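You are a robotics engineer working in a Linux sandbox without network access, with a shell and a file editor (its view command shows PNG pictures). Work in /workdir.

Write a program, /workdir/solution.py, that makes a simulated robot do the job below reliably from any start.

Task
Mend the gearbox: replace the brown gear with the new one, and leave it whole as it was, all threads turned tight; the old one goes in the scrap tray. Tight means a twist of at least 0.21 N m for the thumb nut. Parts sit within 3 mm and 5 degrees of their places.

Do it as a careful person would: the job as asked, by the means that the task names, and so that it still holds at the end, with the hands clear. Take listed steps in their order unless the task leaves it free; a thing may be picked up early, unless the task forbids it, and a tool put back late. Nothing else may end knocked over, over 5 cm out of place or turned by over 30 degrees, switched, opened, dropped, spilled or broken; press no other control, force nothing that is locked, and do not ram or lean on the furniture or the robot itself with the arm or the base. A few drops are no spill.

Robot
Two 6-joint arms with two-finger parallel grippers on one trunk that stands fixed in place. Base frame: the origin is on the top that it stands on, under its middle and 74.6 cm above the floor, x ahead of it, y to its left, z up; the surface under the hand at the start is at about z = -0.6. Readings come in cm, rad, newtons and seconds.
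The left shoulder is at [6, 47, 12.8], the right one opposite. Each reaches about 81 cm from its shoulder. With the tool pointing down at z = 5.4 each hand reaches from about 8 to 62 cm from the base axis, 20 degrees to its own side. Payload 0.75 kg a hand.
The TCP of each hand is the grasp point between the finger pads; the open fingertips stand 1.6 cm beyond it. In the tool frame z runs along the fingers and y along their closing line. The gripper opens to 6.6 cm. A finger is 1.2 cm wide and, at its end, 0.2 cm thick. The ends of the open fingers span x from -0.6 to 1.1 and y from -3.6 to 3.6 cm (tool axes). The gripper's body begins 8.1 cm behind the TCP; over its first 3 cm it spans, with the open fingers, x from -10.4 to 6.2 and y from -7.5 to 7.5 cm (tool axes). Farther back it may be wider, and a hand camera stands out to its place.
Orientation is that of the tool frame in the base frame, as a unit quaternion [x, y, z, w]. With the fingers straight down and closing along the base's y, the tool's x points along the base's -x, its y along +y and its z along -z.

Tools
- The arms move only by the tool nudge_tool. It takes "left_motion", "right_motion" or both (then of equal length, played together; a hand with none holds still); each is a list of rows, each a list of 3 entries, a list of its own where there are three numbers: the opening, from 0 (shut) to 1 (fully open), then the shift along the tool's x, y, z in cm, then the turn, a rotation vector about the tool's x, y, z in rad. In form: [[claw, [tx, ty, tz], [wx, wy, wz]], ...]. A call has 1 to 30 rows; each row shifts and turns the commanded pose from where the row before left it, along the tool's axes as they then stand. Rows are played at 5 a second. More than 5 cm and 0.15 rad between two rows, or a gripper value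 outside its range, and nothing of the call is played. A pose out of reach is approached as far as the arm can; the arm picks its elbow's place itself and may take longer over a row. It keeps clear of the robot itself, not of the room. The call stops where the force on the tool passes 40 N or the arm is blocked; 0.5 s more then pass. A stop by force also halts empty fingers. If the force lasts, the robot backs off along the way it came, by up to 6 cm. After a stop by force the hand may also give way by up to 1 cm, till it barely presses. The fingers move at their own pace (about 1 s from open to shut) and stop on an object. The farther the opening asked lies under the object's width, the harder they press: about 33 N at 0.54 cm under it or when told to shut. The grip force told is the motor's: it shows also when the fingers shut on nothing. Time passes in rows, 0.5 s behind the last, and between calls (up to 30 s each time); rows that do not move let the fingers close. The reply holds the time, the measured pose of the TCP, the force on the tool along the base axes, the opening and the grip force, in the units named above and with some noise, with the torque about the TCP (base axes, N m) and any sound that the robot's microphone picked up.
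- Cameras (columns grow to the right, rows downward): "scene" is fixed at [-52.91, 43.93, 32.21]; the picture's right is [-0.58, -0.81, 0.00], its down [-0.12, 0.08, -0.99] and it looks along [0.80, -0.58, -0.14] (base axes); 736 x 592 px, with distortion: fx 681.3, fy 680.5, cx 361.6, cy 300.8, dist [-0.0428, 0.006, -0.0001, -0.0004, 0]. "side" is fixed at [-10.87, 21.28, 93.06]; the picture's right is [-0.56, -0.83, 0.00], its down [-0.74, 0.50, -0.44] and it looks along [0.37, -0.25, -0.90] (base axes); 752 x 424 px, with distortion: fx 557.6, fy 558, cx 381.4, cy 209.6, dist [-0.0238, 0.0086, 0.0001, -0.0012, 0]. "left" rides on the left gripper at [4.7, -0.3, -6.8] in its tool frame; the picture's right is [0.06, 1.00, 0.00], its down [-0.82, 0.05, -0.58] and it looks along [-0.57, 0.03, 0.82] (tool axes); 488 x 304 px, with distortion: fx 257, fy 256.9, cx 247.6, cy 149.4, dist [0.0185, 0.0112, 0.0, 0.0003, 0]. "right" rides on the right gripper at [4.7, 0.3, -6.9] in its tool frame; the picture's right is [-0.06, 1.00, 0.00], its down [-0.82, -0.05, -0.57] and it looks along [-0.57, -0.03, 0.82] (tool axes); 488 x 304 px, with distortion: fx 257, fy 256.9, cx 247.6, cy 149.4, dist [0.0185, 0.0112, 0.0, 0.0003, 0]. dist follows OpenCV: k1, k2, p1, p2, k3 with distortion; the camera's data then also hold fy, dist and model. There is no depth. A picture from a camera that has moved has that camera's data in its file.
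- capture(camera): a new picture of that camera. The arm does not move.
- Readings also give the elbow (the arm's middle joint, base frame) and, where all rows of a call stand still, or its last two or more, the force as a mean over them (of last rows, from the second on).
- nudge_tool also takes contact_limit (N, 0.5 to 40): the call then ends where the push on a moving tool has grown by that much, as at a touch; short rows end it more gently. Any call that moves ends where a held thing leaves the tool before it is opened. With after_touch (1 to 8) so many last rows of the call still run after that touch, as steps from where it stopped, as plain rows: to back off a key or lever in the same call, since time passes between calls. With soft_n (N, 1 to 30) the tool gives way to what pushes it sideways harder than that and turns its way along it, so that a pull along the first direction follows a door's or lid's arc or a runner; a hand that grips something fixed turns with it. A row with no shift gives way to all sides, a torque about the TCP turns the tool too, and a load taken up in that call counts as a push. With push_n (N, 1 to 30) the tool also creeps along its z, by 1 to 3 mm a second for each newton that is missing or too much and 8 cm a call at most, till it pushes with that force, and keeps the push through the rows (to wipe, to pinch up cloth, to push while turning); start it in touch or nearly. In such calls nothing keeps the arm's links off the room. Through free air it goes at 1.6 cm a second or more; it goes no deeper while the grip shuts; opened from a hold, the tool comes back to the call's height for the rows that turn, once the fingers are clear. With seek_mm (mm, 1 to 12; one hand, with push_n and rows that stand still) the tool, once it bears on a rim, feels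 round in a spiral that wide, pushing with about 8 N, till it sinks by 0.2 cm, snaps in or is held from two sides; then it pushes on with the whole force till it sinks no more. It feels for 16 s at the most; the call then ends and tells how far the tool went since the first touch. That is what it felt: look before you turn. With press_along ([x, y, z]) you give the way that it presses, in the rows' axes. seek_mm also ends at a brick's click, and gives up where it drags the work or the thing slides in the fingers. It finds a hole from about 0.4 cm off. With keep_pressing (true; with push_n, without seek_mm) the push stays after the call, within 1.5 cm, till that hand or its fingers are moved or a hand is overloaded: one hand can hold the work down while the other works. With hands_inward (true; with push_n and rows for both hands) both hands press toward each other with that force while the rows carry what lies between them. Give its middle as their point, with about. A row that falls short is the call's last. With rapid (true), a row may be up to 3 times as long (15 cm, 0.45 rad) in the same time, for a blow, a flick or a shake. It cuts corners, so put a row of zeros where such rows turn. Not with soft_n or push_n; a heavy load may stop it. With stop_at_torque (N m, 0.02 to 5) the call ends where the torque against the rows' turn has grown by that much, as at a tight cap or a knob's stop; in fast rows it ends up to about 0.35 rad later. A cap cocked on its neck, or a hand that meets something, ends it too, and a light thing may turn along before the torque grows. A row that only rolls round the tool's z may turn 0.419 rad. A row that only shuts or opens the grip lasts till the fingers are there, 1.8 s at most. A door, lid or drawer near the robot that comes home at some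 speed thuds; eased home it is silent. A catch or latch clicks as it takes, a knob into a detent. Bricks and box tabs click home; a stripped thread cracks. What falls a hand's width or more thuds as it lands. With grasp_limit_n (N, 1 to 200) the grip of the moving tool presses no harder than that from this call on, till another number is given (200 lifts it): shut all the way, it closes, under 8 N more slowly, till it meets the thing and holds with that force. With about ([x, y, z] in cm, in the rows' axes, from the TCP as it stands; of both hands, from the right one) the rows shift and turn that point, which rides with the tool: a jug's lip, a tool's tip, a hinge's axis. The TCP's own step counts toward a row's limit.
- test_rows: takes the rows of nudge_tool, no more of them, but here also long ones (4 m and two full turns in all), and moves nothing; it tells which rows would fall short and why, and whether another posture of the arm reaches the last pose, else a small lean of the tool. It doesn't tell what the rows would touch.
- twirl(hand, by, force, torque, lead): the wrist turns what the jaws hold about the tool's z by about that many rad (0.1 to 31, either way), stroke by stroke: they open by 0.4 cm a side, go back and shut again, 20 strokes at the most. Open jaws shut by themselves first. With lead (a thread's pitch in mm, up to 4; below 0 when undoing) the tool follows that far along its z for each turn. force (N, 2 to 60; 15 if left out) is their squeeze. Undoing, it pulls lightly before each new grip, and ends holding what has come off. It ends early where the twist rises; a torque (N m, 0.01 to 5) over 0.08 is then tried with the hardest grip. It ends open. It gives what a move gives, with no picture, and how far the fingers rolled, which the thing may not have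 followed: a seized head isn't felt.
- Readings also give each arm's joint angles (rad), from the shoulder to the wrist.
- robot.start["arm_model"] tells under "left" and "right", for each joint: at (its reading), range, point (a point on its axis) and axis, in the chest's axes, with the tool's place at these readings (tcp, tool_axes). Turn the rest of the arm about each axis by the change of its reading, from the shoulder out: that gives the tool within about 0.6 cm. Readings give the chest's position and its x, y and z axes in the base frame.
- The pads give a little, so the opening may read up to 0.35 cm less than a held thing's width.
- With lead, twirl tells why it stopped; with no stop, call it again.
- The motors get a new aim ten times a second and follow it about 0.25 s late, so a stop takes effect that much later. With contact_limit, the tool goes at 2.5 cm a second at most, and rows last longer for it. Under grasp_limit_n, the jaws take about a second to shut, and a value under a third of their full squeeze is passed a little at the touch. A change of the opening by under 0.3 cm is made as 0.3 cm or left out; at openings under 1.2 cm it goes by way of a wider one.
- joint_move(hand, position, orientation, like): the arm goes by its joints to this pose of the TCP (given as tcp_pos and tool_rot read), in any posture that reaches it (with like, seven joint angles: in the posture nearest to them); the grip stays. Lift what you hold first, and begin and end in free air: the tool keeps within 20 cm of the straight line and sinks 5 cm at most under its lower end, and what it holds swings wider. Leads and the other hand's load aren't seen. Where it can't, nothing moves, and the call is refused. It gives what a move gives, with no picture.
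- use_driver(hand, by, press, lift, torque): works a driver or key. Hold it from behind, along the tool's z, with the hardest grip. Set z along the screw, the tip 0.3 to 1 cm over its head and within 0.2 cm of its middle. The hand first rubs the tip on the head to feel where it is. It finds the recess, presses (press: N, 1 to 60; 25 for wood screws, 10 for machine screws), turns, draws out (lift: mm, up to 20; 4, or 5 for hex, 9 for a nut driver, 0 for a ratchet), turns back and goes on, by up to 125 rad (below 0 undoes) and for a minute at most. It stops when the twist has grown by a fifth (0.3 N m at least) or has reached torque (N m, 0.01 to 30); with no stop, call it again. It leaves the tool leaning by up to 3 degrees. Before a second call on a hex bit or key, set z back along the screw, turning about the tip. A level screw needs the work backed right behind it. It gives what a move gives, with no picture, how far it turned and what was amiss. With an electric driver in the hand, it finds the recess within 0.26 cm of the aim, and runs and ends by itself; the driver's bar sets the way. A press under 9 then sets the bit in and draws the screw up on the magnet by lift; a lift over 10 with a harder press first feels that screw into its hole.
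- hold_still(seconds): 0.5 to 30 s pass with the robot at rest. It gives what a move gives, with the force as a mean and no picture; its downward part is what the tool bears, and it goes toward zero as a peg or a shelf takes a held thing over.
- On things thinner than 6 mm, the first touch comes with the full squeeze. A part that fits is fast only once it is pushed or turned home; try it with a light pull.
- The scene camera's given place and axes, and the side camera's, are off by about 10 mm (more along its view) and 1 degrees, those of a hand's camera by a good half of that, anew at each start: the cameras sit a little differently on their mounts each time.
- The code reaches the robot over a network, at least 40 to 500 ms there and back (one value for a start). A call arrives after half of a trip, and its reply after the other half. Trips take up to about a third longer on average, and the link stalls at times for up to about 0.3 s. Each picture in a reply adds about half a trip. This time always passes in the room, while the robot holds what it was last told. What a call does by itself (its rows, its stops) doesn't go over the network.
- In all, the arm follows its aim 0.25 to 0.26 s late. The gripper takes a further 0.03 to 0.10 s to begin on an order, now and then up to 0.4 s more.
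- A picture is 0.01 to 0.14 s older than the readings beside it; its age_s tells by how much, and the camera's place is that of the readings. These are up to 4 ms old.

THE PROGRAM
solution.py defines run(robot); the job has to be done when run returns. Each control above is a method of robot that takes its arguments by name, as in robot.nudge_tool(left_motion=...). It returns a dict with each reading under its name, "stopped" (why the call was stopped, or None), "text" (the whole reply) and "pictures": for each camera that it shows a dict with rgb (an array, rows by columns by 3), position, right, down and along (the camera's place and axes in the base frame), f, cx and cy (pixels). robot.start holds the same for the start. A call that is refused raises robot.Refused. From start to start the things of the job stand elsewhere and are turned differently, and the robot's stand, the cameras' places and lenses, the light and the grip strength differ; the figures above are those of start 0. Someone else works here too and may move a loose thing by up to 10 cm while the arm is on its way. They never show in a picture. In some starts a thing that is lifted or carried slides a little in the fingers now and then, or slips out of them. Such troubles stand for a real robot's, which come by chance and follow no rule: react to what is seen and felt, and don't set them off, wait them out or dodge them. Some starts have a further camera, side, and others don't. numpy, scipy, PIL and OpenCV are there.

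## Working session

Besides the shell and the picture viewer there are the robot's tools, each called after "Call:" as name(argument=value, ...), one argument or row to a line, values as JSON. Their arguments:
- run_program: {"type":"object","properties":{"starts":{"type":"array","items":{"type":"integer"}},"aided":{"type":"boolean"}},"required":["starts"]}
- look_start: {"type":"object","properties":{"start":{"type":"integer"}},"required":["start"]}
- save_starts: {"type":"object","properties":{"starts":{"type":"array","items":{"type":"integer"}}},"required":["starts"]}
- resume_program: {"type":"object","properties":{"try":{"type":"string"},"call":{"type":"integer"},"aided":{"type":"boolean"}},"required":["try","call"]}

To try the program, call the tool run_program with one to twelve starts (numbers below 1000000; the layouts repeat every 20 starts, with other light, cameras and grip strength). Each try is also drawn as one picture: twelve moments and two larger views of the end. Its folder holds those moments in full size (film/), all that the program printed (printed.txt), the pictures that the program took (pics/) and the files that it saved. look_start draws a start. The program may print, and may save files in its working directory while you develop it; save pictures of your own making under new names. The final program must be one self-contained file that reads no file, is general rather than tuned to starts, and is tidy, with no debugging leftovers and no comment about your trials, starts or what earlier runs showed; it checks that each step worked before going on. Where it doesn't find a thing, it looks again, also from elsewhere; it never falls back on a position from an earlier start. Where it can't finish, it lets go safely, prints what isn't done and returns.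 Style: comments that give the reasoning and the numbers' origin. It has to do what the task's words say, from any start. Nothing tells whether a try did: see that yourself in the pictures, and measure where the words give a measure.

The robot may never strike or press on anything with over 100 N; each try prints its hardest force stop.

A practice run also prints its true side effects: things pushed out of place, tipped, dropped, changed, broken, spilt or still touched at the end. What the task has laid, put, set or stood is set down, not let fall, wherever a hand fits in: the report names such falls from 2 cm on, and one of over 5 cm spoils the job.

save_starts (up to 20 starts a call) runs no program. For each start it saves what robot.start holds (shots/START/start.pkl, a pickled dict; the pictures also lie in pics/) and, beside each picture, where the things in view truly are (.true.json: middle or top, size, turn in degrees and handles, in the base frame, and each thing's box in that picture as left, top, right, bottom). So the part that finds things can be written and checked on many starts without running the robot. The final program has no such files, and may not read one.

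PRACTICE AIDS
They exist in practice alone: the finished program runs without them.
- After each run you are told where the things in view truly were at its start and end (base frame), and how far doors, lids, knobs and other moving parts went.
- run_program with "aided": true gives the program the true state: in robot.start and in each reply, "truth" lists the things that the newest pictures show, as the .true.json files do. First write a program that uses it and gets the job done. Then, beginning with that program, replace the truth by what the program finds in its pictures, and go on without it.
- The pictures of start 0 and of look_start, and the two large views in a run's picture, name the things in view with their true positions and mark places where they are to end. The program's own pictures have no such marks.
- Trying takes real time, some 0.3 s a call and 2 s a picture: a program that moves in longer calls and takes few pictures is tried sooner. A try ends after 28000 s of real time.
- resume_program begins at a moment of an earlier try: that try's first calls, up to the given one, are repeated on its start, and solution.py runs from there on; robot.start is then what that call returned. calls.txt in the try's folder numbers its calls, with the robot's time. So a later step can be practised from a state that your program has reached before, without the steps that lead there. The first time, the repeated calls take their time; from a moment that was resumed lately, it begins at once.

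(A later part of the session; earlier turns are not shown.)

```bash
cd /workdir/dev; cat src/00_head.py src/10_math.py src/20_shape.py src/25_parts.py
```

```text
"""Mend the gearbox: change the brown gear for the new one and put all back as it was.

The hand wheel, the two thumb nuts and the bridge bar come off and are set on the
table. The brown gear goes into the scrap tray and the new one onto its pin. Then
the bar, the nuts (turned tight by the torque reading) and the wheel go back on.

The fits have less than a millimetre of play, while the arms' readings are off by
millimetres and degrees. So every picture from a hand is matched to a model of
the gearbox's plate, and a Kalman filter learns the arms' errors from that. Each
part is found by its outline just before it is gripped, again in the fingers, and
again after it is let go. When a check fails, the hands are freed, the part is
sought, stood up if it has fallen over, and the step begins anew.
"""
import copy

import cv2
import numpy as np
from scipy import ndimage
from scipy.spatial.transform import Rotation

# ----------------------------------------------------------------------------
# Poses are 4 x 4 matrices. Lengths are in cm, angles in rad.
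# ----------------------------------------------------------------------------

DEG = np.pi / 180
DOWN = np.diag([-1.0, 1.0, -1.0, 1.0])  # fingers down, closing along y
inv = np.linalg.inv
norm = np.linalg.norm


def pose(position=(0, 0, 0), turn=(0, 0, 0)):
    """A pose from a position and a rotation vector."""
    result = np.eye(4)
    result[:3, :3] = cv2.Rodrigues(np.array(turn, float))[0]
    result[:3, 3] = position
    return result


def upright(x=0.0, y=0.0, z=0.0, yaw=0.0):
    return pose((x, y, z), (0, 0, yaw))


def turn_of(frame):
    return Rotation.from_matrix(frame[:3, :3]).as_rotvec()


def yaw_of(frame):
    """Heading, read off the y axis so that it also serves a downward tool."""
    return np.arctan2(-frame[0, 1], frame[1, 1])


def tilt_of(frame):
    return np.arccos(np.clip(frame[2, 2], -1, 1))


def gap(goal, now):
    """The shift and the turn, along the outer axes, from one pose to another."""
    return np.r_[goal[:3, 3] - now[:3, 3], turn_of(goal[:3, :3] @ now[:3, :3].T)]


def nudged(frame, step):
    """The reverse of gap."""
    result = pose(turn=step[3:]) @ frame
    result[:3, 3] = frame[:3, 3] + step[:3]
    return result


def raised(frame, by):
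    return upright(z=by) @ frame


def carry(frame, points):
    return np.asarray(points, float) @ frame[:3, :3].T + frame[:3, 3]


def wrap(angle, period=2 * np.pi):
    return (angle + period / 2) % period - period / 2


def unit(vectors):
    return vectors / np.maximum(norm(vectors, axis=-1, keepdims=True), 1e-9)


def levelled(frame):
    return upright(*frame[:3, 3], yaw_of(frame))


def lattice(*axes):
    """All combinations of the given coordinates, one point to a row."""
    return np.stack(np.meshgrid(*axes, indexing="ij"), -1).reshape(-1, len(axes))
# ----------------------------------------------------------------------------
# Shapes: unions of convex solids, whose outlines are matched to the pictures.
# ----------------------------------------------------------------------------

TABLE, BLUE, RED, YELLOW, BROWN, WHITE, STEEL, BLACK, HOLE, FINGER, SHEEN, UNSURE = range(12)

# Typical RGB of each material in a hand camera, with the table's grey as 1.
COLOURS = np.array([
    (1.0, 1.0, 1.0), (0.42, 0.75, 1.02), (1.65, 0.45, 0.43), (1.55, 1.35, 0.3),
    (0.95, 0.62, 0.33), (1.8, 1.8, 1.7), (1.6, 1.6, 1.6), (0.42, 0.42, 0.42),
    (0.15, 0.15, 0.15), (0.25, 0.25, 0.25), (0.52, 0.52, 0.52), (1.0, 1.0, 1.0)])


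def lathe(material, profile, x=0.0, y=0.0, sides=24):
    """A round solid from its (radius, height) profile, bottom first."""
    angles = np.arange(sides) * 2 * np.pi / sides
    return material, np.array([
        np.c_[x + r * np.cos(angles), y + r * np.sin(angles), np.full(sides, z)]
        for r, z in profile])


def rod(material, radius, low, high, x=0.0, y=0.0, sides=16):
    return lathe(material, [(radius, low), (radius, high)], x, y, sides)


def prism(material, corners, low, high):
    return material, np.array([np.c_[corners, np.full(len(corners), z)] for z in (low, high)])


def block(material, half_x, half_y, low, high, x=0.0, y=0.0, bevel=0.0):
    """A box; a bevel stands in for its rounded top and bottom edges."""
    signs = np.array([(1, 1), (-1, 1), (-1, -1), (1, -1)])
    levels = [(0, low), (0, high)]
    if bevel:
        levels = [(bevel, low), (0, low + bevel), (0, high - bevel), (bevel, high)]
    return material, np.array([
        np.c_[signs * (half_x - inset, half_y - inset) + (x, y), np.full(4, z)]
        for inset, z in levels])


def bore(radius, height, x=0.0):
    """A bore's two mouths, as dark films on the faces."""
    return [rod(HOLE, radius, z - 0.004, z + 0.004, x) for z in (0, height)]


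class Shape:
    """Convex solids, each given as a material and a stack of vertex rings."""

    def __init__(self, solids):
        vertices, planes, edges, self.first_face = [], [], [], []
        for number, (_, rings) in enumerate(solids):
            levels, sides = rings.shape[:2]
            v0, f0 = len(vertices), len(planes)
            self.first_face.append(f0)
            vertices.extend(rings.reshape(-1, 3))
            middle = rings.mean((0, 1))
            faces = [rings[0], rings[-1]]
            for level in range(levels):
                for side in range(sides):
                    after, before = (side + 1) % sides, (side - 1) % sides
                    here, wall = v0 + level * sides, f0 + 2 + level * sides
                    below = wall - sides + side if level else f0
                    above = wall + side if level < levels - 1 else f0 + 1
                    edges.append((here + side, here + after, below, above, number))
                    if level < levels - 1:
                        faces.append(np.r_[rings[level, [side, after]],
                                           rings[level + 1, [after, side]]])
                        edges.append((here + side, here + sides + side, wall + before, above, number))
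            for face in faces:
                centre = face.mean(0)
                normal = unit(np.cross(face - centre, np.roll(face, -1, 0) - centre).sum(0))
                normal *= np.sign(normal @ (centre - middle))
                planes.append(np.r_[normal, normal @ centre])
        self.vertices, self.planes, self.edges = map(np.array, (vertices, planes, edges))
        self.materials = np.array([material for material, _ in solids])
        self.middles = np.array([rings.mean((0, 1)) for _, rings in solids])
        self.low, self.high = self.vertices.min(0), self.vertices.max(0)

    def outline(self, eye):
        """The edges between a face turned to the eye and one turned away."""
        front = self.planes[:, :3] @ eye > self.planes[:, 3]
        return self.edges[front[self.edges[:, 2]] != front[self.edges[:, 3]]]

    def cast(self, eye, rays):
        """For each ray the depth of its first hit (inf for none) and the solid hit."""
        depth, solid = np.full(len(rays), np.inf), np.zeros(len(rays), int)
        with np.errstate(divide="ignore", invalid="ignore"):
            a, b = (self.low - eye) / rays, (self.high - eye) / rays
            near = np.minimum(a, b).max(1) < np.maximum(a, b).min(1)
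            if near.any():
                slope = (self.planes[:, :3] @ rays[near].T).astype(np.float32)
                reach = (self.planes[:, 3] - self.planes[:, :3] @ eye).astype(np.float32)[:, None] / slope
                enter = np.maximum.reduceat(np.where(slope < 0, reach, -np.inf), self.first_face)
                leave = np.minimum.reduceat(np.where(slope >= 0, reach, np.inf), self.first_face)
                enter[(enter > leave) | (leave < 0)] = np.inf
                depth[near], solid[near] = enter.min(0), enter.argmin(0)
        return depth, solid

    def distance(self, points):
        """How far outside the points lie, at least."""
        rough = np.maximum(self.low - points, points - self.high).max(1)
        if rough.min() > 5:
            return rough
        outside = self.planes[:, :3] @ points.T - self.planes[:, 3:]
        return np.maximum.reduceat(outside, self.first_face).min(0)
# ----------------------------------------------------------------------------
# The parts, as measured in close pictures. The work frame is the gearbox's:
# on the table under the bar's middle, x from the wheel's end to the other.
# A part's own frame is in the middle of its foot.
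# ----------------------------------------------------------------------------

STUD_X, PINION_X, GEAR_X, LARGE_X = 10.8, -5.5, -1.45, 4.6
GEAR_Z, BAR_Z, NUT_Z, WHEEL_Z = 1.4, 3.95, 4.95, 5.2  # the seats
PIN_TOP, STUD_TOP, SQUARE_TOP = 4.7, 5.95, 6.7
PINION_TEETH, GEAR_TEETH, LARGE_TEETH = 12, 20, 28
NUT_REST = 5.7  # where a loose nut lies on its stud's chamfer
PITCH = 0.125  # of the studs' M8 thread
TRAY_FLOOR = 0.4


def gear_solids(material, teeth, hub=1.1, phase=0.0):
    radius = teeth * 0.25 / 2  # module 2.5 mm
    tooth = [(radius - 0.35, -0.25, 0), (radius + 0.218, -0.073, 0),
             (radius + 0.218, 0.073, 0), (radius - 0.35, 0.25, 0)]
    return [rod(material, radius - 0.285, 0, 1.2, sides=teeth), rod(material, hub, 1, 2.4, sides=24)] + [
        prism(material, carry(upright(yaw=2 * np.pi * (k + phase) / teeth), tooth)[:, :2], 0, 1.2)
        for k in range(teeth)]


def finger(side, mask=False):
    """A finger in the tool's frame when shut: its dark pad and its lighter front face.

    As a mask it is whole and a millimetre stouter, to cover all that it may hide.
    """
    signs = np.array([(-1, -1, 0), (1, -1, 0), (1, 1, 0), (-1, 1, 0)])
    wedge = np.array([[(-0.123, -0.01, 1.465), (0.86, -0.01, 1.465), (0.86, 0.144, 1.465), (-0.123, 0.144, 1.465)],
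                      [(-2.539, 0.633, -5), (2.146, 0.633, -5), (2.236, 2.849, -5), (-2.539, 2.849, -5)]])
    solids = [(UNSURE, [signs * (1.85, 0.75, 0) + (0.05, 1.35, -3.1), signs * (2.95, 1.2, 0) + (0.35, 1.9, -5.3)])]
    if mask:
        solids += [(UNSURE, wedge + 0.1 * (signs + (0, 0, 1)))]
    else:
        solids += [(FINGER, wedge[:, [0, 1, 1, 0]] + (signs + 1) * (0, 0.002, 0)),
                   (SHEEN, wedge[:, [1, 1, 2, 2]] + (signs - 1) * (0.002, -0.002, 0))]
    return Shape([(material, np.multiply(rings, (1, side, 1))) for material, rings in solids])


def hand_points(opening):
    """Balls (x, y, z, radius) round a hand's corners, in the tool's frame."""
    half = opening / 2
    right = [(x, half + y, z, radius) for xs, ys, z, radius in (
        ((-0.15, 0.9), (0.1,), 1.45, 0.1), ((-0.7, 1.2), (0.1, 0.75), 0, 0.2),
        ((-1.5, 1.6), (0.3, 1.6), -2, 0.3), ((-2.7, 2.8), (0.6, 2.9), -5, 0.5)) for x in xs for y in ys]
    right += [(x, y, z, 0.8) for xs, ys, zs in (
        ((-2.6, 2.6), (1.5, 4.5, 7.5), (-8.1, -11)),  # the rail
        ((3.5, 6.2), (1.2,), (-6.5, -9)),  # the camera
        ((-7, -10.4), (2.2,), (-10, -14)),  # the bracket opposite
        ((-3, 3), (3,), (-20,))) for x in xs for y in ys for z in zs]  # the wrist
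    return np.r_[right, np.multiply(right, (1, -1, 1, 1))]


FINGERS = [finger(-1), finger(1)]
FINGER_MASKS = [finger(-1, True), finger(1, True)]
TIP = 1.5  # from the TCP to the fingertips
PAD = 0.33  # the middle of the fingertips along the tool's x

# In the base frame: the leaning mast, as wide as the controller keeps clear of it,
# and the arms' feet.
STAND = Shape(
    [rod(UNSURE, 5.2, -1, 5.5), (UNSURE, rod(UNSURE, 4.7, 0, 45)[1] + [[(0, 0, 0)], [(-15, 0, 0)]])]
    + [block(UNSURE, 16.5, 10.7, -1, 2.0, 1, y) for y in (-47, 47)]
    + [block(UNSURE, 14.0, 7.0, 0, 16.0, -1, y) for y in (-47, 47)])
# From the middle of its lower edge; it leans back by 27 degrees, taken as 22 here.
LEAFLET = Shape([(UNSURE, np.array([block(UNSURE, 23, 10.0, 0, 0, y=9.5)[1][0],
                                    block(UNSURE, 23, 2.5, 27, 27, y=13)[1][0]]))])
PLATE = Shape(
    [block(BLUE, 12.98, 4.79, 0, 1.0, bevel=0.1), block(BLUE, 15.18, 1.17, 0, 0.35)]
    + [rod(UNSURE, 0.6, 0.3, 0.65, x) for x in (-14.1, 14.1)]
    + [rod(UNSURE, 0.87, 1, BAR_Z, x) for x in (-STUD_X, STUD_X)]
    + [lathe(STEEL, [(0.4, BAR_Z), (0.4, STUD_TOP - 0.13), (0.3, STUD_TOP)], x) for x in (-STUD_X, STUD_X)]
    + [rod(UNSURE, 0.4, 1, PIN_TOP, x) for x in (GEAR_X, LARGE_X)]
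    + [rod(UNSURE, 0.7, 1, GEAR_Z, GEAR_X)])
# Steel is light only where it faces up; elsewhere it mirrors the table.
BAR = Shape([block(TABLE, 12.19, 1.28, 0, 0.99), block(STEEL, 12.2, 1.295, 0.9, 1.0, bevel=0.04)]
            + [bore(0.76 if x == PINION_X else 0.464, 1.0, x)[1] for x in (-STUD_X, PINION_X, GEAR_X, LARGE_X, STUD_X)])
BAR_ON_EDGE = Shape([block(TABLE, 12.19, 1.28, 0.01, 0.99), block(STEEL, 12.2, 0.04, 0, 1.0, y=1.255)])
NUT = Shape([rod(BLACK, 1.495, 0.47, 1.7, sides=12), rod(BLACK, 0.9, 0, 0.6), *bore(0.42, 1.7)])
WHEEL = Shape([lathe(RED, [(2.34, 1.645), (2.595, 1.9), (2.595, 2.5), (2.34, 2.757)], sides=40),
               block(RED, 1.25, 1.25, 0, 2.0),
               lathe(BLACK, [(0.695, 2.7), (0.695, 5.0), (0.495, 5.21)], 1.7)])
OLD_GEAR = Shape(gear_solids(BROWN, GEAR_TEETH))
NEW_GEAR = Shape(gear_solids(YELLOW, GEAR_TEETH))
LARGE_GEAR = Shape(gear_solids(WHITE, LARGE_TEETH, phase=0.5))
PINION = Shape(gear_solids(YELLOW, PINION_TEETH, 1.0, 0.5) + [rod(UNSURE, 0.72, 2.4, SQUARE_TOP - GEAR_Z)])
TRAY = Shape([block(UNSURE, 6.5, 0.15, 0, 2.5, y=y) for y in (-4.85, 4.85)]
             + [block(UNSURE, 0.15, 5.0, 0, 2.5, x=x) for x in (-6.35, 6.35)]
             + [block(TABLE, 6.4, 4.9, 0, TRAY_FLOOR)])


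class Part:
    """A thing and where it is believed to be: in the work frame, or in a hand."""

    def __init__(self, name, shape, period, seat=None, entry=0.0, grip_height=0.0, grip_width=0.0, waist=0.0):
        self.name, self.shape = name, shape
        self.period = period  # the turn after which it looks the same
        line = np.linspace(shape.low, shape.high, 25)[:, 0]
        points = np.r_[shape.vertices, lattice(line, shape.high[1] * np.array((-1, 1)), (0,))]
        points = points[shape.distance(points) < 0.05]
        self.skin = points[np.unique(points.round(), axis=0, return_index=True)[1]]  # a centimetre apart
        self.seat = seat  # its pose in the whole gearbox
        self.entry = entry  # the height of the top of what it is put over
        self.grip_height, self.grip_width = grip_height, grip_width  # for the fingertips
        self.waist = waist  # the height at which it is widest
        self.local, self.holder = seat, None

    @property
    def place(self):
        return self.holder.tool @ self.local if self.holder else self.local

    @place.setter
    def place(self, frame):
        self.local = inv(self.holder.tool) @ frame if self.holder else frame

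    @property
    def looks(self):
        return BAR_ON_EDGE if self.shape is BAR and self.place[2, 1] > 0.7 else self.shape

    @property
    def middle(self):
        return np.array([0, 0, min(self.shape.high[2] / 2, 1.7)])

    def lowest(self, place):
        return carry(place, self.shape.vertices)[:, 2].min()

    def spins(self, place):
        """Poses round the part's axis, so close together that a fit finds the true one from them."""
        count = 3 if self.period < 1 else 12
        return [place @ upright(yaw=wrap(k * self.period / count, self.period)) for k in range(count)]

    def pass_to(self, holder):
        frame = self.place
        if self.holder:
            self.holder.load = None
        if holder:
            holder.load = self
        self.holder = holder
        self.place = frame

    def near_seat(self, height):
        """Whether it is on its pin, less than this far above its seat."""
        shift = self.place[:3, 3] - self.seat[:3, 3]
        return norm(shift[:2]) < 0.4 and -0.4 < shift[2] < height
```

```bash
cd /workdir/dev; cat src/30_view.py src/35_fit.py src/40_arm.py
```

```text
# ----------------------------------------------------------------------------
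# Pictures
# ----------------------------------------------------------------------------

def features(rgb):
    """Log brightness and two hue axes: shadows change only the first."""
    red, green, blue = np.moveaxis(rgb, -1, 0)
    total = red + green + blue + 0.25  # the offset calms the grain of dark pixels
    return np.stack([0.3 * np.log(total), 1.5 * (red - blue) / total,
                     (2 * green - red - blue) / total], -1)


LOOKS = features(COLOURS)


class View:
    """One picture and its camera."""

    def __init__(self, picture):
        self.rgb = np.asarray(picture["rgb"], np.float32)
        self.size = np.array(self.rgb.shape[1::-1])
        self.focal = np.array([picture["f"], picture.get("fy", picture["f"])])
        self.centre = np.array([picture["cx"], picture["cy"]])
        self.lens = np.array(picture.get("dist", np.zeros(5)), float)
        axes = np.array([picture["right"], picture["down"], picture["along"]]).T
        self.camera = pose(picture["position"], turn_of(axes))
        self.features = None

    def balance(self, bodies, grey):
        """Scale the colours so that the table is (1, 1, 1); grey serves if too little of it shows."""
        pixels = lattice(np.arange(0, self.size[0], 8), np.arange(0, self.size[1], 8))
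        colours = self.rgb[pixels[:, 1], pixels[:, 0]]
        light = colours.mean(1)
        keep = ((self.cast(bodies, pixels)[0] < 0) & (np.ptp(colours, axis=1) < 0.35 * light)
                & (norm(self.on_level(pixels, 0) - self.camera[:3, 3], axis=1) < self.camera[2, 3] + 12))
        if keep.sum() > 40:
            # The darkest pixels are shade, and the lighter ones may be the leaflet.
            low, high = np.percentile(light[keep], (25, 60))
            grey = np.maximum(np.median(colours[keep & (light >= low) & (light <= high)], 0), 10)
        self.show(self.rgb / grey)
        return grey

    def show(self, rgb):
        self.rgb = rgb.astype(np.float32)
        self.features = features(cv2.GaussianBlur(self.rgb, (0, 0), 0.7))

    def mask(self, material):
        """The pixels of a material's hue; red, brown and yellow lie 28 degrees apart."""
        hue, typical = self.features[..., 1:], LOOKS[material, 1:]
        if material == BLACK:
            return (self.features[..., 0] < 0.3 * np.log(2.0)) & (norm(hue, axis=2) < 0.12)
        share = hue @ typical / (typical @ typical)
        spread = (30 if material == BLUE else 14) * DEG
        return (share > 0.45) & (unit(hue) @ unit(typical) > np.cos(spread))

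    def project(self, points):
        """Pixels of points that are given in the camera's frame."""
        flat = np.clip(points[..., :2] / np.maximum(points[..., 2:], 0.2), -2.5, 2.5)
        x, y = flat[..., :1], flat[..., 1:]
        k1, k2, p1, p2, k3 = self.lens
        r2 = x * x + y * y
        flat = flat * (1 + r2 * (k1 + r2 * (k2 + r2 * k3)) + 2 * p1 * y + 2 * p2 * x) + r2 * (p2, p1)
        return flat * self.focal + self.centre

    def pixels_of(self, points):
        return self.project(carry(inv(self.camera), points))

    def rays(self, pixels):
        """Rays in the camera's frame, of depth 1."""
        matrix = np.diag([*self.focal, 1.0])
        matrix[:2, 2] = self.centre
        flat = cv2.undistortPoints(np.array(pixels, float).reshape(-1, 1, 2), matrix, self.lens)
        return np.c_[flat[:, 0], np.ones(len(flat))]

    def on_level(self, pixels, height):
        """Where the pixels' rays meet a level plane (far off if they do not)."""
        rays = self.rays(pixels) @ self.camera[:3, :3].T
        reach = (height - self.camera[2, 3]) / np.minimum(rays[:, 2:], -1e-3)
        return self.camera[:3, 3] + rays * reach

    def inside(self, pixels, margin=2):
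        return ((pixels > margin) & (pixels < self.size - 1 - margin)).all(-1)

    @staticmethod
    def sample(image, pixels):
        return cv2.remap(image, pixels.astype(np.float32), None, cv2.INTER_LINEAR,
                         borderMode=cv2.BORDER_REPLICATE)

    def cast(self, bodies, pixels):
        """Body number (-1: none), solid, material and depth seen at each pixel.

        A body is a shape with its pose in the camera's frame.
        """
        count = len(pixels)
        body, solid = np.full(count, -1), np.zeros(count, int)
        material, depth = np.full(count, TABLE), np.full(count, np.inf)
        rays = self.rays(pixels) if count else np.zeros((0, 3))
        for number, (shape, place) in enumerate(bodies):
            reach, hit = shape.cast(inv(place)[:3, 3], rays @ place[:3, :3])
            nearer = reach < depth
            body[nearer], solid[nearer], depth[nearer] = number, hit[nearer], reach[nearer]
            material[nearer] = shape.materials[hit[nearer]]
        return body, solid, material, depth

    def covered(self, bodies):
        """A mask of the pixels on or right beside the bodies."""
        pixels = lattice(np.arange(1, self.size[1], 3), np.arange(1, self.size[0], 3))[:, ::-1]
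        mask = (self.cast(bodies, pixels)[0] >= 0).reshape(-1, (self.size[0] + 1) // 3)
        return cv2.resize(ndimage.binary_dilation(mask, iterations=2).astype(np.float32), self.size.tolist())


class Outline:
    """Points on the visible outline of some bodies, and the edges found near them."""

    def __init__(self, view, bodies, chosen, reach):
        """Search reach pixels to either side of the chosen bodies' outlines."""
        spacing = 3.0 if reach < 6 else 5.0
        pieces = [self.trace(view, number, *bodies[number], spacing) for number in chosen]
        body, solid, points, pixels, normals, depth = map(np.concatenate, zip(*pieces))
        within = view.cast(bodies, pixels - 0.6 * normals)
        keep = (within[0] == body) & ((within[1] == solid) | (abs(within[3] - depth) < 0.1))
        body, solid, points, pixels, normals, depth, inner = (
            values[keep] for values in (body, solid, points, pixels, normals, depth, within[2]))
        # An edge counts where two unlike materials meet, each wider than the blur.
        deeper = view.cast(bodies, pixels - 2.2 * normals)[2]
        _, _, outer, behind = view.cast(bodies, pixels + 0.6 * normals)
        farther = view.cast(bodies, pixels + 2.2 * normals)[2]
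        contrast = LOOKS[inner] - LOOKS[outer]
        keep = ((deeper == inner) & (farther == outer) & (behind > depth - 0.3)
                & (inner != UNSURE) & (outer != UNSURE) & (norm(contrast, axis=1) > 0.12))
        self.body, self.solid, self.points, self.pixels, self.normals, self.inner, self.outer = (
            values[keep] for values in (body, solid, points, pixels, normals, inner, outer))
        self.offsets, self.weights = np.zeros(0), np.zeros(0)
        if keep.any():
            self.search(view, contrast[keep], reach)
        self.found = self.pixels + self.normals * self.offsets[:, None]

    @staticmethod
    def trace(view, number, shape, place, spacing):
        edges = shape.outline(inv(place)[:3, 3])
        ends = view.project(carry(place, shape.vertices))[edges[:, :2]]
        lengths = np.minimum(norm(ends[:, 1] - ends[:, 0], axis=1), 900) + 1e-9
        total = np.cumsum(lengths)
        marks = np.arange(spacing / 2, total[-1] if len(total) else 0, spacing)
        index = np.searchsorted(total, marks)
        share = 1 - (total[index] - marks) / lengths[index]
        edges = edges[index]
        first, second = shape.vertices[edges[:, 0]], shape.vertices[edges[:, 1]]
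        points = first + share[:, None] * (second - first)
        seen = carry(place, points)
        pixels = view.project(seen)
        along = unit(view.project(carry(place, points + 0.01 * unit(second - first))) - pixels)
        normals = along[:, ::-1] * (1, -1)
        inward = view.project(carry(place, points + 0.01 * (shape.middles[edges[:, 4]] - points))) - pixels
        normals *= -np.sign((normals * inward).sum(1))[:, None]
        keep = view.inside(pixels, 4) & (seen[:, 2] > 1)
        return [values[keep] for values in (
            np.full(len(points), number), edges[:, 4], points, pixels, normals, seen[:, 2])]

    def search(self, view, contrast, reach):
        step = 0.5 if reach < 10 else 1.0
        offsets = np.arange(-reach - 2, reach + 2 + step / 2, step)
        lines = self.pixels[:, None] + offsets[:, None] * self.normals[:, None]
        # Where the hue differs, trust it rather than the shading.
        coloured = norm(contrast[:, 1:], axis=1) > 0.2
        aim = contrast * np.where(coloured[:, None], (0.3, 1, 1), 1)
        blur = max(0.7, reach / 10)
        slopes = ndimage.gaussian_filter1d(view.sample(view.features, lines), blur / step, 1, order=1, mode="nearest")
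        fall = -(slopes * aim[:, None]).sum(2) / (aim * contrast).sum(1)[:, None]
        through = (self.inner == HOLE) & (self.outer == STEEL)  # anything may show through the bar
        fall[through] = norm(slopes[through], axis=2) / 0.2
        fall *= 2.5 * np.hypot(blur, 1.2) / step  # now about 1 at an edge of the expected contrast
        peaks = (fall >= np.roll(fall, 1, 1)) & (fall > np.roll(fall, -1, 1)) & (abs(offsets) <= reach)
        merit = np.where(peaks, np.minimum(fall, 0.9), 0) * np.exp(-0.7 * (offsets / reach) ** 2)
        best = merit.argmax(1)
        rows = np.arange(len(best))
        self.offsets = offsets[best]
        self.weights = np.clip((fall[rows, best] - 0.2) / 0.3, 0, 1) * peaks[rows, best]
        # Ratios shift a blurred edge to its darker side; the plain colours do not.
        near = np.arange(-2.5, 2.6, 0.5)
        for _ in range(2):
            lines = self.pixels[:, None] + (self.offsets[:, None] + near)[..., None] * self.normals[:, None]
            colours = view.sample(view.rgb, lines)
            change = colours[:, :2].mean(1) - colours[:, -2:].mean(1)
            change -= 0.7 * coloured[:, None] * change.mean(1, keepdims=True)
            slope = np.maximum(-np.diff((colours * change[:, None]).sum(2)), 0) ** 2 + 1e-12
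            self.offsets = self.offsets + slope @ (near[:-1] + 0.25) / slope.sum(1)

    def seen(self, places):
        """The points in the camera's frame, with the bodies at these places."""
        places = np.asarray(places)[self.body]
        return np.einsum("nij,nj->ni", places[:, :3, :3], self.points) + places[:, :3, 3]

    def misfit(self, view, places):
        """Each point's distance from its edge in pixels, and how that changes.

        The change is per shift and per turn of the point about the camera,
        along the camera's axes.
        """
        seen = self.seen(places)
        error = ((self.found - view.project(seen)) * self.normals).sum(1)
        across = self.normals * view.focal / seen[:, 2:]
        pull = np.c_[across, -(across * seen[:, :2]).sum(1) / seen[:, 2]]
        return error, np.c_[pull, np.cross(seen, pull)]
class Fit:
    """The move that lays some bodies' outline on a picture's edges.

    information is what the edges tell about that move, hits the number of outline
    points that met an edge, and share their part of all that should have.
    """

    def __init__(self, view, bodies, chosen, doubt, pixels, move=np.eye(4)):
        """doubt is the move's covariance, in the camera's frame; the search begins pixels wide."""
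        prior, self.move = inv(doubt), move

        def places():
            return [self.move @ place if k in chosen else place for k, (_, place) in enumerate(bodies)]

        for reach in [reach for reach in (32, 20, 12, 7) if reach < 1.6 * pixels] + [4, 2.5]:
            outline = Outline(view, [(body[0], place) for body, place in zip(bodies, places())], chosen, reach)
            for round_ in range(5):
                error, change = outline.misfit(view, places())
                # Single points are good to 0.3 px, but neighbours share their errors.
                weights = outline.weights / (1 + (error / max(reach / (1 + round_), 0.8)) ** 2) ** 2
                weighed = change.T * weights / max(reach / 4, 0.7) ** 2
                self.information = weighed @ change
                step = np.linalg.solve(self.information + prior, weighed @ error - prior @ self.step)
                self.move = pose(step[:3], step[3:]) @ self.move
        self.outline, self.errors = outline, abs(outline.misfit(view, places())[0])
        self.hits = outline.weights @ (self.errors < 0.9)
        self.share = self.hits / max(len(self.errors), 1)
        self.merit = self.hits * self.share ** 3

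    @property
    def marks(self):
        """The mean share, more loosely taken, of the holes and the bar's ends.

        These tell a nut's top from its bottom, and how far along the bar lies.
        """
        outline = self.outline
        groups = [outline.solid == solid for solid in set(outline.solid[outline.inner == HOLE])]
        groups.append(abs(outline.points[:, 0]) > BAR.high[0] - 0.1)
        met = outline.weights * (self.errors < 2.5)
        return np.mean([met[group].mean() for group in groups if group.sum() > 7] or 1)

    @property
    def step(self):
        return np.r_[self.move[:3, 3], turn_of(self.move)]
# ----------------------------------------------------------------------------
# The arms
# ----------------------------------------------------------------------------

class Trouble(Exception):
    """A step did not work."""


class Chain:
    """An arm's kinematics, from robot.start["arm_model"]."""

    JOINTS = [0, 1, 3, 4, 5, 6]  # the third reading is a dummy

    def __init__(self, start, side):
        model = start["arm_model"][side]
        chest = pose(start["chest position"], turn_of(np.array(start["chest axes"]).T))
        self.zero = np.array(model["at"])[self.JOINTS]
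        self.limits = np.array(model["range"])[self.JOINTS]
        self.points = carry(chest, model["point"])[self.JOINTS]
        self.axes = unit(np.array(model["axis"])[self.JOINTS]) @ chest[:3, :3].T
        self.home = chest @ pose(model["tcp"], turn_of(np.array(model["tool_axes"]).T))

    def forward(self, joints):
        """The tool's pose and its Jacobian."""
        link, axes, points = np.eye(4), [], []
        for axis, point, angle in zip(self.axes, self.points, joints - self.zero):
            axes.append(link[:3, :3] @ axis)
            points.append(carry(link, point))
            hinge = pose(turn=axis * angle)
            hinge[:3, 3] = point - hinge[:3, :3] @ point
            link = link @ hinge
        tool = link @ self.home
        return tool, np.c_[np.cross(axes, tool[:3, 3] - points), axes].T

    def inverse(self, goal, joints):
        for _ in range(15):
            tool, jacobian = self.forward(joints)
            step = np.linalg.lstsq(jacobian, gap(goal, tool), rcond=1e-5)[0]
            joints = joints + step * min(1, 0.4 / (abs(step).max() + 1e-12))
            if abs(step).max() < 1e-5:
                break
        return joints


class Arm:
    """One arm, commanded by where its fingers truly are in the work frame."""

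    STRETCHED = 0.62  # the controller does not straighten the elbow much further
    OPEN = 6.6

    def __init__(self, cell, side, first_state):
        self.cell, self.side = cell, side
        self.outward = 1 if side == "left" else -1
        self.chain = Chain(cell.robot.start, side)
        # This arm's share of the cell's error state.
        bounds = first_state + np.array([0, 6, 8, 11, 17, 23])
        self.offsets, self.sag, self.foot, self.mount, self.play = map(slice, bounds, bounds[1:])
        # The fingertips are off by millimetres though the wrist is off by degrees,
        # so the errors of the first three joints must mostly make up for the wrist's.
        levers = self.chain.forward(self.chain.zero)[1][:3]
        self.coupling = np.eye(6)
        self.coupling[:3, 3:] = -0.8 * np.linalg.solve(levers[:, :3], levers[:, 3:])
        self.mounts = []  # the camera's given pose on the tool, once per picture
        self.lag = np.zeros(6)  # commanded less measured joint angles
        self.opening = self.OPEN
        self.load, self.held_width = None, 0.0  # the part in the fingers
        self.berth = 0.8  # extra room for the stand; it grows if the controller wants more
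        self.grey = 100.0  # the table's colour in the last picture
        self.read(cell.robot.start)
        self.played_at = self.joints

    def read(self, reply):
        side = self.side
        self.reading = pose(reply[side + "_tcp_pos"], Rotation.from_quat(reply[side + "_tool_rot"]).as_rotvec())
        # The pose is told more finely than the joint angles are.
        self.joints = self.chain.inverse(self.reading, np.array(reply[side + "_joint angles"])[Chain.JOINTS])
        self.width, self.squeeze = reply[side + "_grip_width"], reply[side + "_grasp_force"]
        self.force, self.torque = np.array(reply[side + "_wrist_force"]), np.array(reply[side + "_torque"])

    def bend(self, joints, state):
        """True less measured joint angles: zero errors, and sag that grows with the lever."""
        levers = self.chain.forward(joints)[1][2, 1:3] / 40
        return self.coupling @ state[self.offsets] + np.r_[0, state[self.sag] * levers, 0, 0, 0]

    def true_tool(self, joints, state):
        tool = self.chain.forward(joints + self.bend(joints, state))[0]
        return nudged(inv(upright(*state[:4])) @ pose(state[self.foot]) @ tool, state[self.play])

    def true_mount(self, state):
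        given = np.median(self.mounts, 0)
        return pose(given[:3], given[3:]) @ pose(state[self.mount][:3], state[self.mount][3:])

    @property
    def tool(self):
        return self.true_tool(self.joints, self.cell.state)

    @property
    def slack(self):
        """How far each joint trails its command through friction.

        Measured by reversing the joints in small steps; the shoulder's grows with its load.
        """
        lever = abs(self.chain.forward(self.joints)[1][2, 1])
        return np.array([5.0, 0.25 * lever, 6.5, 2.0, 0.0, 4.0]) * 1e-3

    def joints_for(self, goal, near):
        state = self.cell.state
        goal = pose(-state[self.foot]) @ self.cell.work @ nudged(goal, -state[self.play])
        joints = self.chain.inverse(goal, near)
        return joints - self.bend(joints, state)

    def posture(self, goal):
        """The joint angles, elbow up, that reach a pose with some room left; else None."""
        outer = self.cell.work @ goal
        first, last = self.chain.axes[[0, 5], 2]  # up or down, in the model's own posture
        bearing = [np.arctan2(*(frame[:2, 3] - self.chain.points[0, :2])[::-1]) for frame in (self.chain.home, outer)]
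        swing = wrap(bearing[1] - bearing[0])
        roll = yaw_of(outer) - yaw_of(self.chain.home) - swing
        seed = np.array([self.chain.zero[0] + swing / first, 0.2, 1.6, 0, 1.35, self.chain.zero[5] + roll / last])
        joints = self.joints_for(goal, seed)
        joints[5] = wrap(joints[5])
        room = np.minimum(joints - self.chain.limits[:, 0], self.chain.limits[:, 1] - joints).min()
        missed = abs(gap(goal, self.true_tool(joints, self.cell.state))).max()
        return joints if room > 0.08 and joints[2] > self.STRETCHED and missed < 0.02 else None

    def play_rows(self, commands, rest=1, **options):
        """Send commanded joint angles as rows; gives whether a stop that was asked for came."""
        before = self.chain.forward(self.joints + self.lag)[0]
        rows = []
        for joints in list(commands) + [commands[-1]] * rest:
            after = self.chain.forward(joints)[0]
            step = inv(before) @ after
            rows.append([float(np.clip(self.opening / self.OPEN, 0, 1)),
                         step[:3, 3].round(4).tolist(), turn_of(step).round(5).tolist()])
            before = after
        for first in range(0, len(rows), 30):
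            reply = self.cell.call("nudge_tool", **{self.side + "_motion": rows[first:first + 30]}, **options)
            stopped, short = reply["stopped"], "out of reach" in reply["text"]
            # After either, the controller commands the pose that the arm has got to.
            self.lag = np.zeros(6) if stopped or short else commands[min(first + 29, len(commands) - 1)] - self.joints
            if self.load and self.width < self.held_width - 0.7:
                lost = self.load
                lost.pass_to(None)
                raise Trouble("the %s slipped out of the fingers" % lost.name)
            if short:
                self.berth += 0.5
                raise Trouble("the %s arm fell short of its way" % self.side)
            if stopped and not {"stop_at_torque", "seek_mm"} & set(options):
                raise Trouble("the %s arm met something" % self.side)
            if stopped:
                return True
        return False

    def move(self, goals, pace=3.0, turn=0.115, free=True, rest=1, **options):
        """Go along straight lines through the goals, pace cm and turn rad a row at most.

        Each joint's command leads by its slack in the way that it moves. In free
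        air no joint can trail by more, which keeps the reckoned lag honest.
        """
        corners = [self.tool] + list(np.reshape(goals, (-1, 4, 4)))
        steps = [gap(b, a) for a, b in zip(corners, corners[1:])]
        costs = np.array([max(norm(s[:3]) / pace, norm(s[3:]) / turn, 1e-6) for s in steps])
        total = np.cumsum(costs)
        speeds = np.ones(int(np.ceil(total[-1])))
        if len(speeds) > 1:
            speeds = np.r_[0.5, speeds[1:], 0.55, 0.2]  # ease in and out
        began = joints = self.joints
        lag, slack, commands = self.lag, self.slack, []
        for mark in np.cumsum(speeds) / speeds.sum() * total[-1]:
            leg = min(np.searchsorted(total, mark), len(steps) - 1)
            share = 1 - (total[leg] - mark) / costs[leg]
            target = self.joints_for(nudged(corners[leg], steps[leg] * share), joints)
            change = target - joints
            lag = lag + np.clip(abs(change) / 1e-3, 0, 1) ** 2 * (np.sign(change) * slack - lag)
            lag, joints = np.clip(lag, -slack, slack), target
            commands.append(joints + lag)
        if abs(self.lag).max() > 0.03:
            commands.insert(0, self.joints)  # first let go of a push
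        _before = self.joints, self.lag  #DBG
        stopped = self.play_rows(commands, rest, **options)
        dbg_joints(self, _before, commands, free and not stopped)  #DBG
        if free and not stopped:
            dragged = (self.joints - began) * np.sign(lag) > 0.05
            self.lag = np.where(dragged, np.sign(lag) * self.slack, np.clip(self.lag, -self.slack, self.slack))
        return stopped

    def settle(self, goal, within=0.07, height=0.2, tries=6):
        """Creep up to a pose in free air; gives whether it got there.

        The wrist joints stick and then jump, so small shifts are left to the others.
        """
        for attempt in range(tries + 1):
            error = gap(goal, self.tool)
            square = norm(error[3:]) < 0.9 * DEG
            done = square and norm(error[:2]) < within and abs(error[2]) < height
            if done or attempt == tries:
                dbg("settle", attempt, error[:3], error[3:] / DEG)  #DBG
                return done
            if not square or norm(error[:3]) > 0.8:
                self.move(goal, pace=1.0)
                continue
            change = np.linalg.solve(self.chain.forward(self.joints)[1][:3, :3],
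                                     self.cell.work[:3, :3] @ error[:3])
            lag = self.lag.copy()
            worth = abs(change) > np.minimum((0.0007, 0.001, 0.0015), 0.99 * abs(change).max())
            lag[:3] = np.where(worth, change + np.sign(change) * self.slack[:3], lag[:3])
            _before = self.joints, self.lag  #DBG
            self.play_rows([self.joints + lag])
            dbg_joints(self, _before, [_before[0] + lag], True)  #DBG
            self.lag = np.clip(self.lag, -self.slack, self.slack)

    def seek(self, force=4, width=6):
        """Press truly downward and spiral, up to width mm out, till the load drops in."""
        self.move(self.tool)
        now, lower = (self.chain.forward(self.joints_for(raised(self.tool, by), self.joints))[0] for by in (0, -1))
        way = unit((inv(now) @ lower)[:3, 3]).tolist()
        self.play_rows([self.joints + self.lag], 2, push_n=force, seek_mm=width, press_along=way)
        self.lag = np.zeros(6)

    def wider(self, width, by=0.9):
        """An opening that leaves a gap to either side of a thing."""
        return min(width + 2 * by, self.OPEN)

    def grip(self, opening):
        self.opening = opening
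        self.play_rows([self.joints + self.lag])
        self.held_width = self.width

    def release(self, opening):
        """Open the fingers. If a push was left over, the hand springs aside; bring it back."""
        tool = self.tool
        self.load.pass_to(None)
        self.grip(opening)
        self.lag = np.zeros(6)
        if norm((self.tool - tool)[:2, 3]) > 0.3:
            dbg("SPRANG", (self.tool - tool)[:3, 3])  #DBG
            self.settle(tool, 0.2, 0.3, 4)
```

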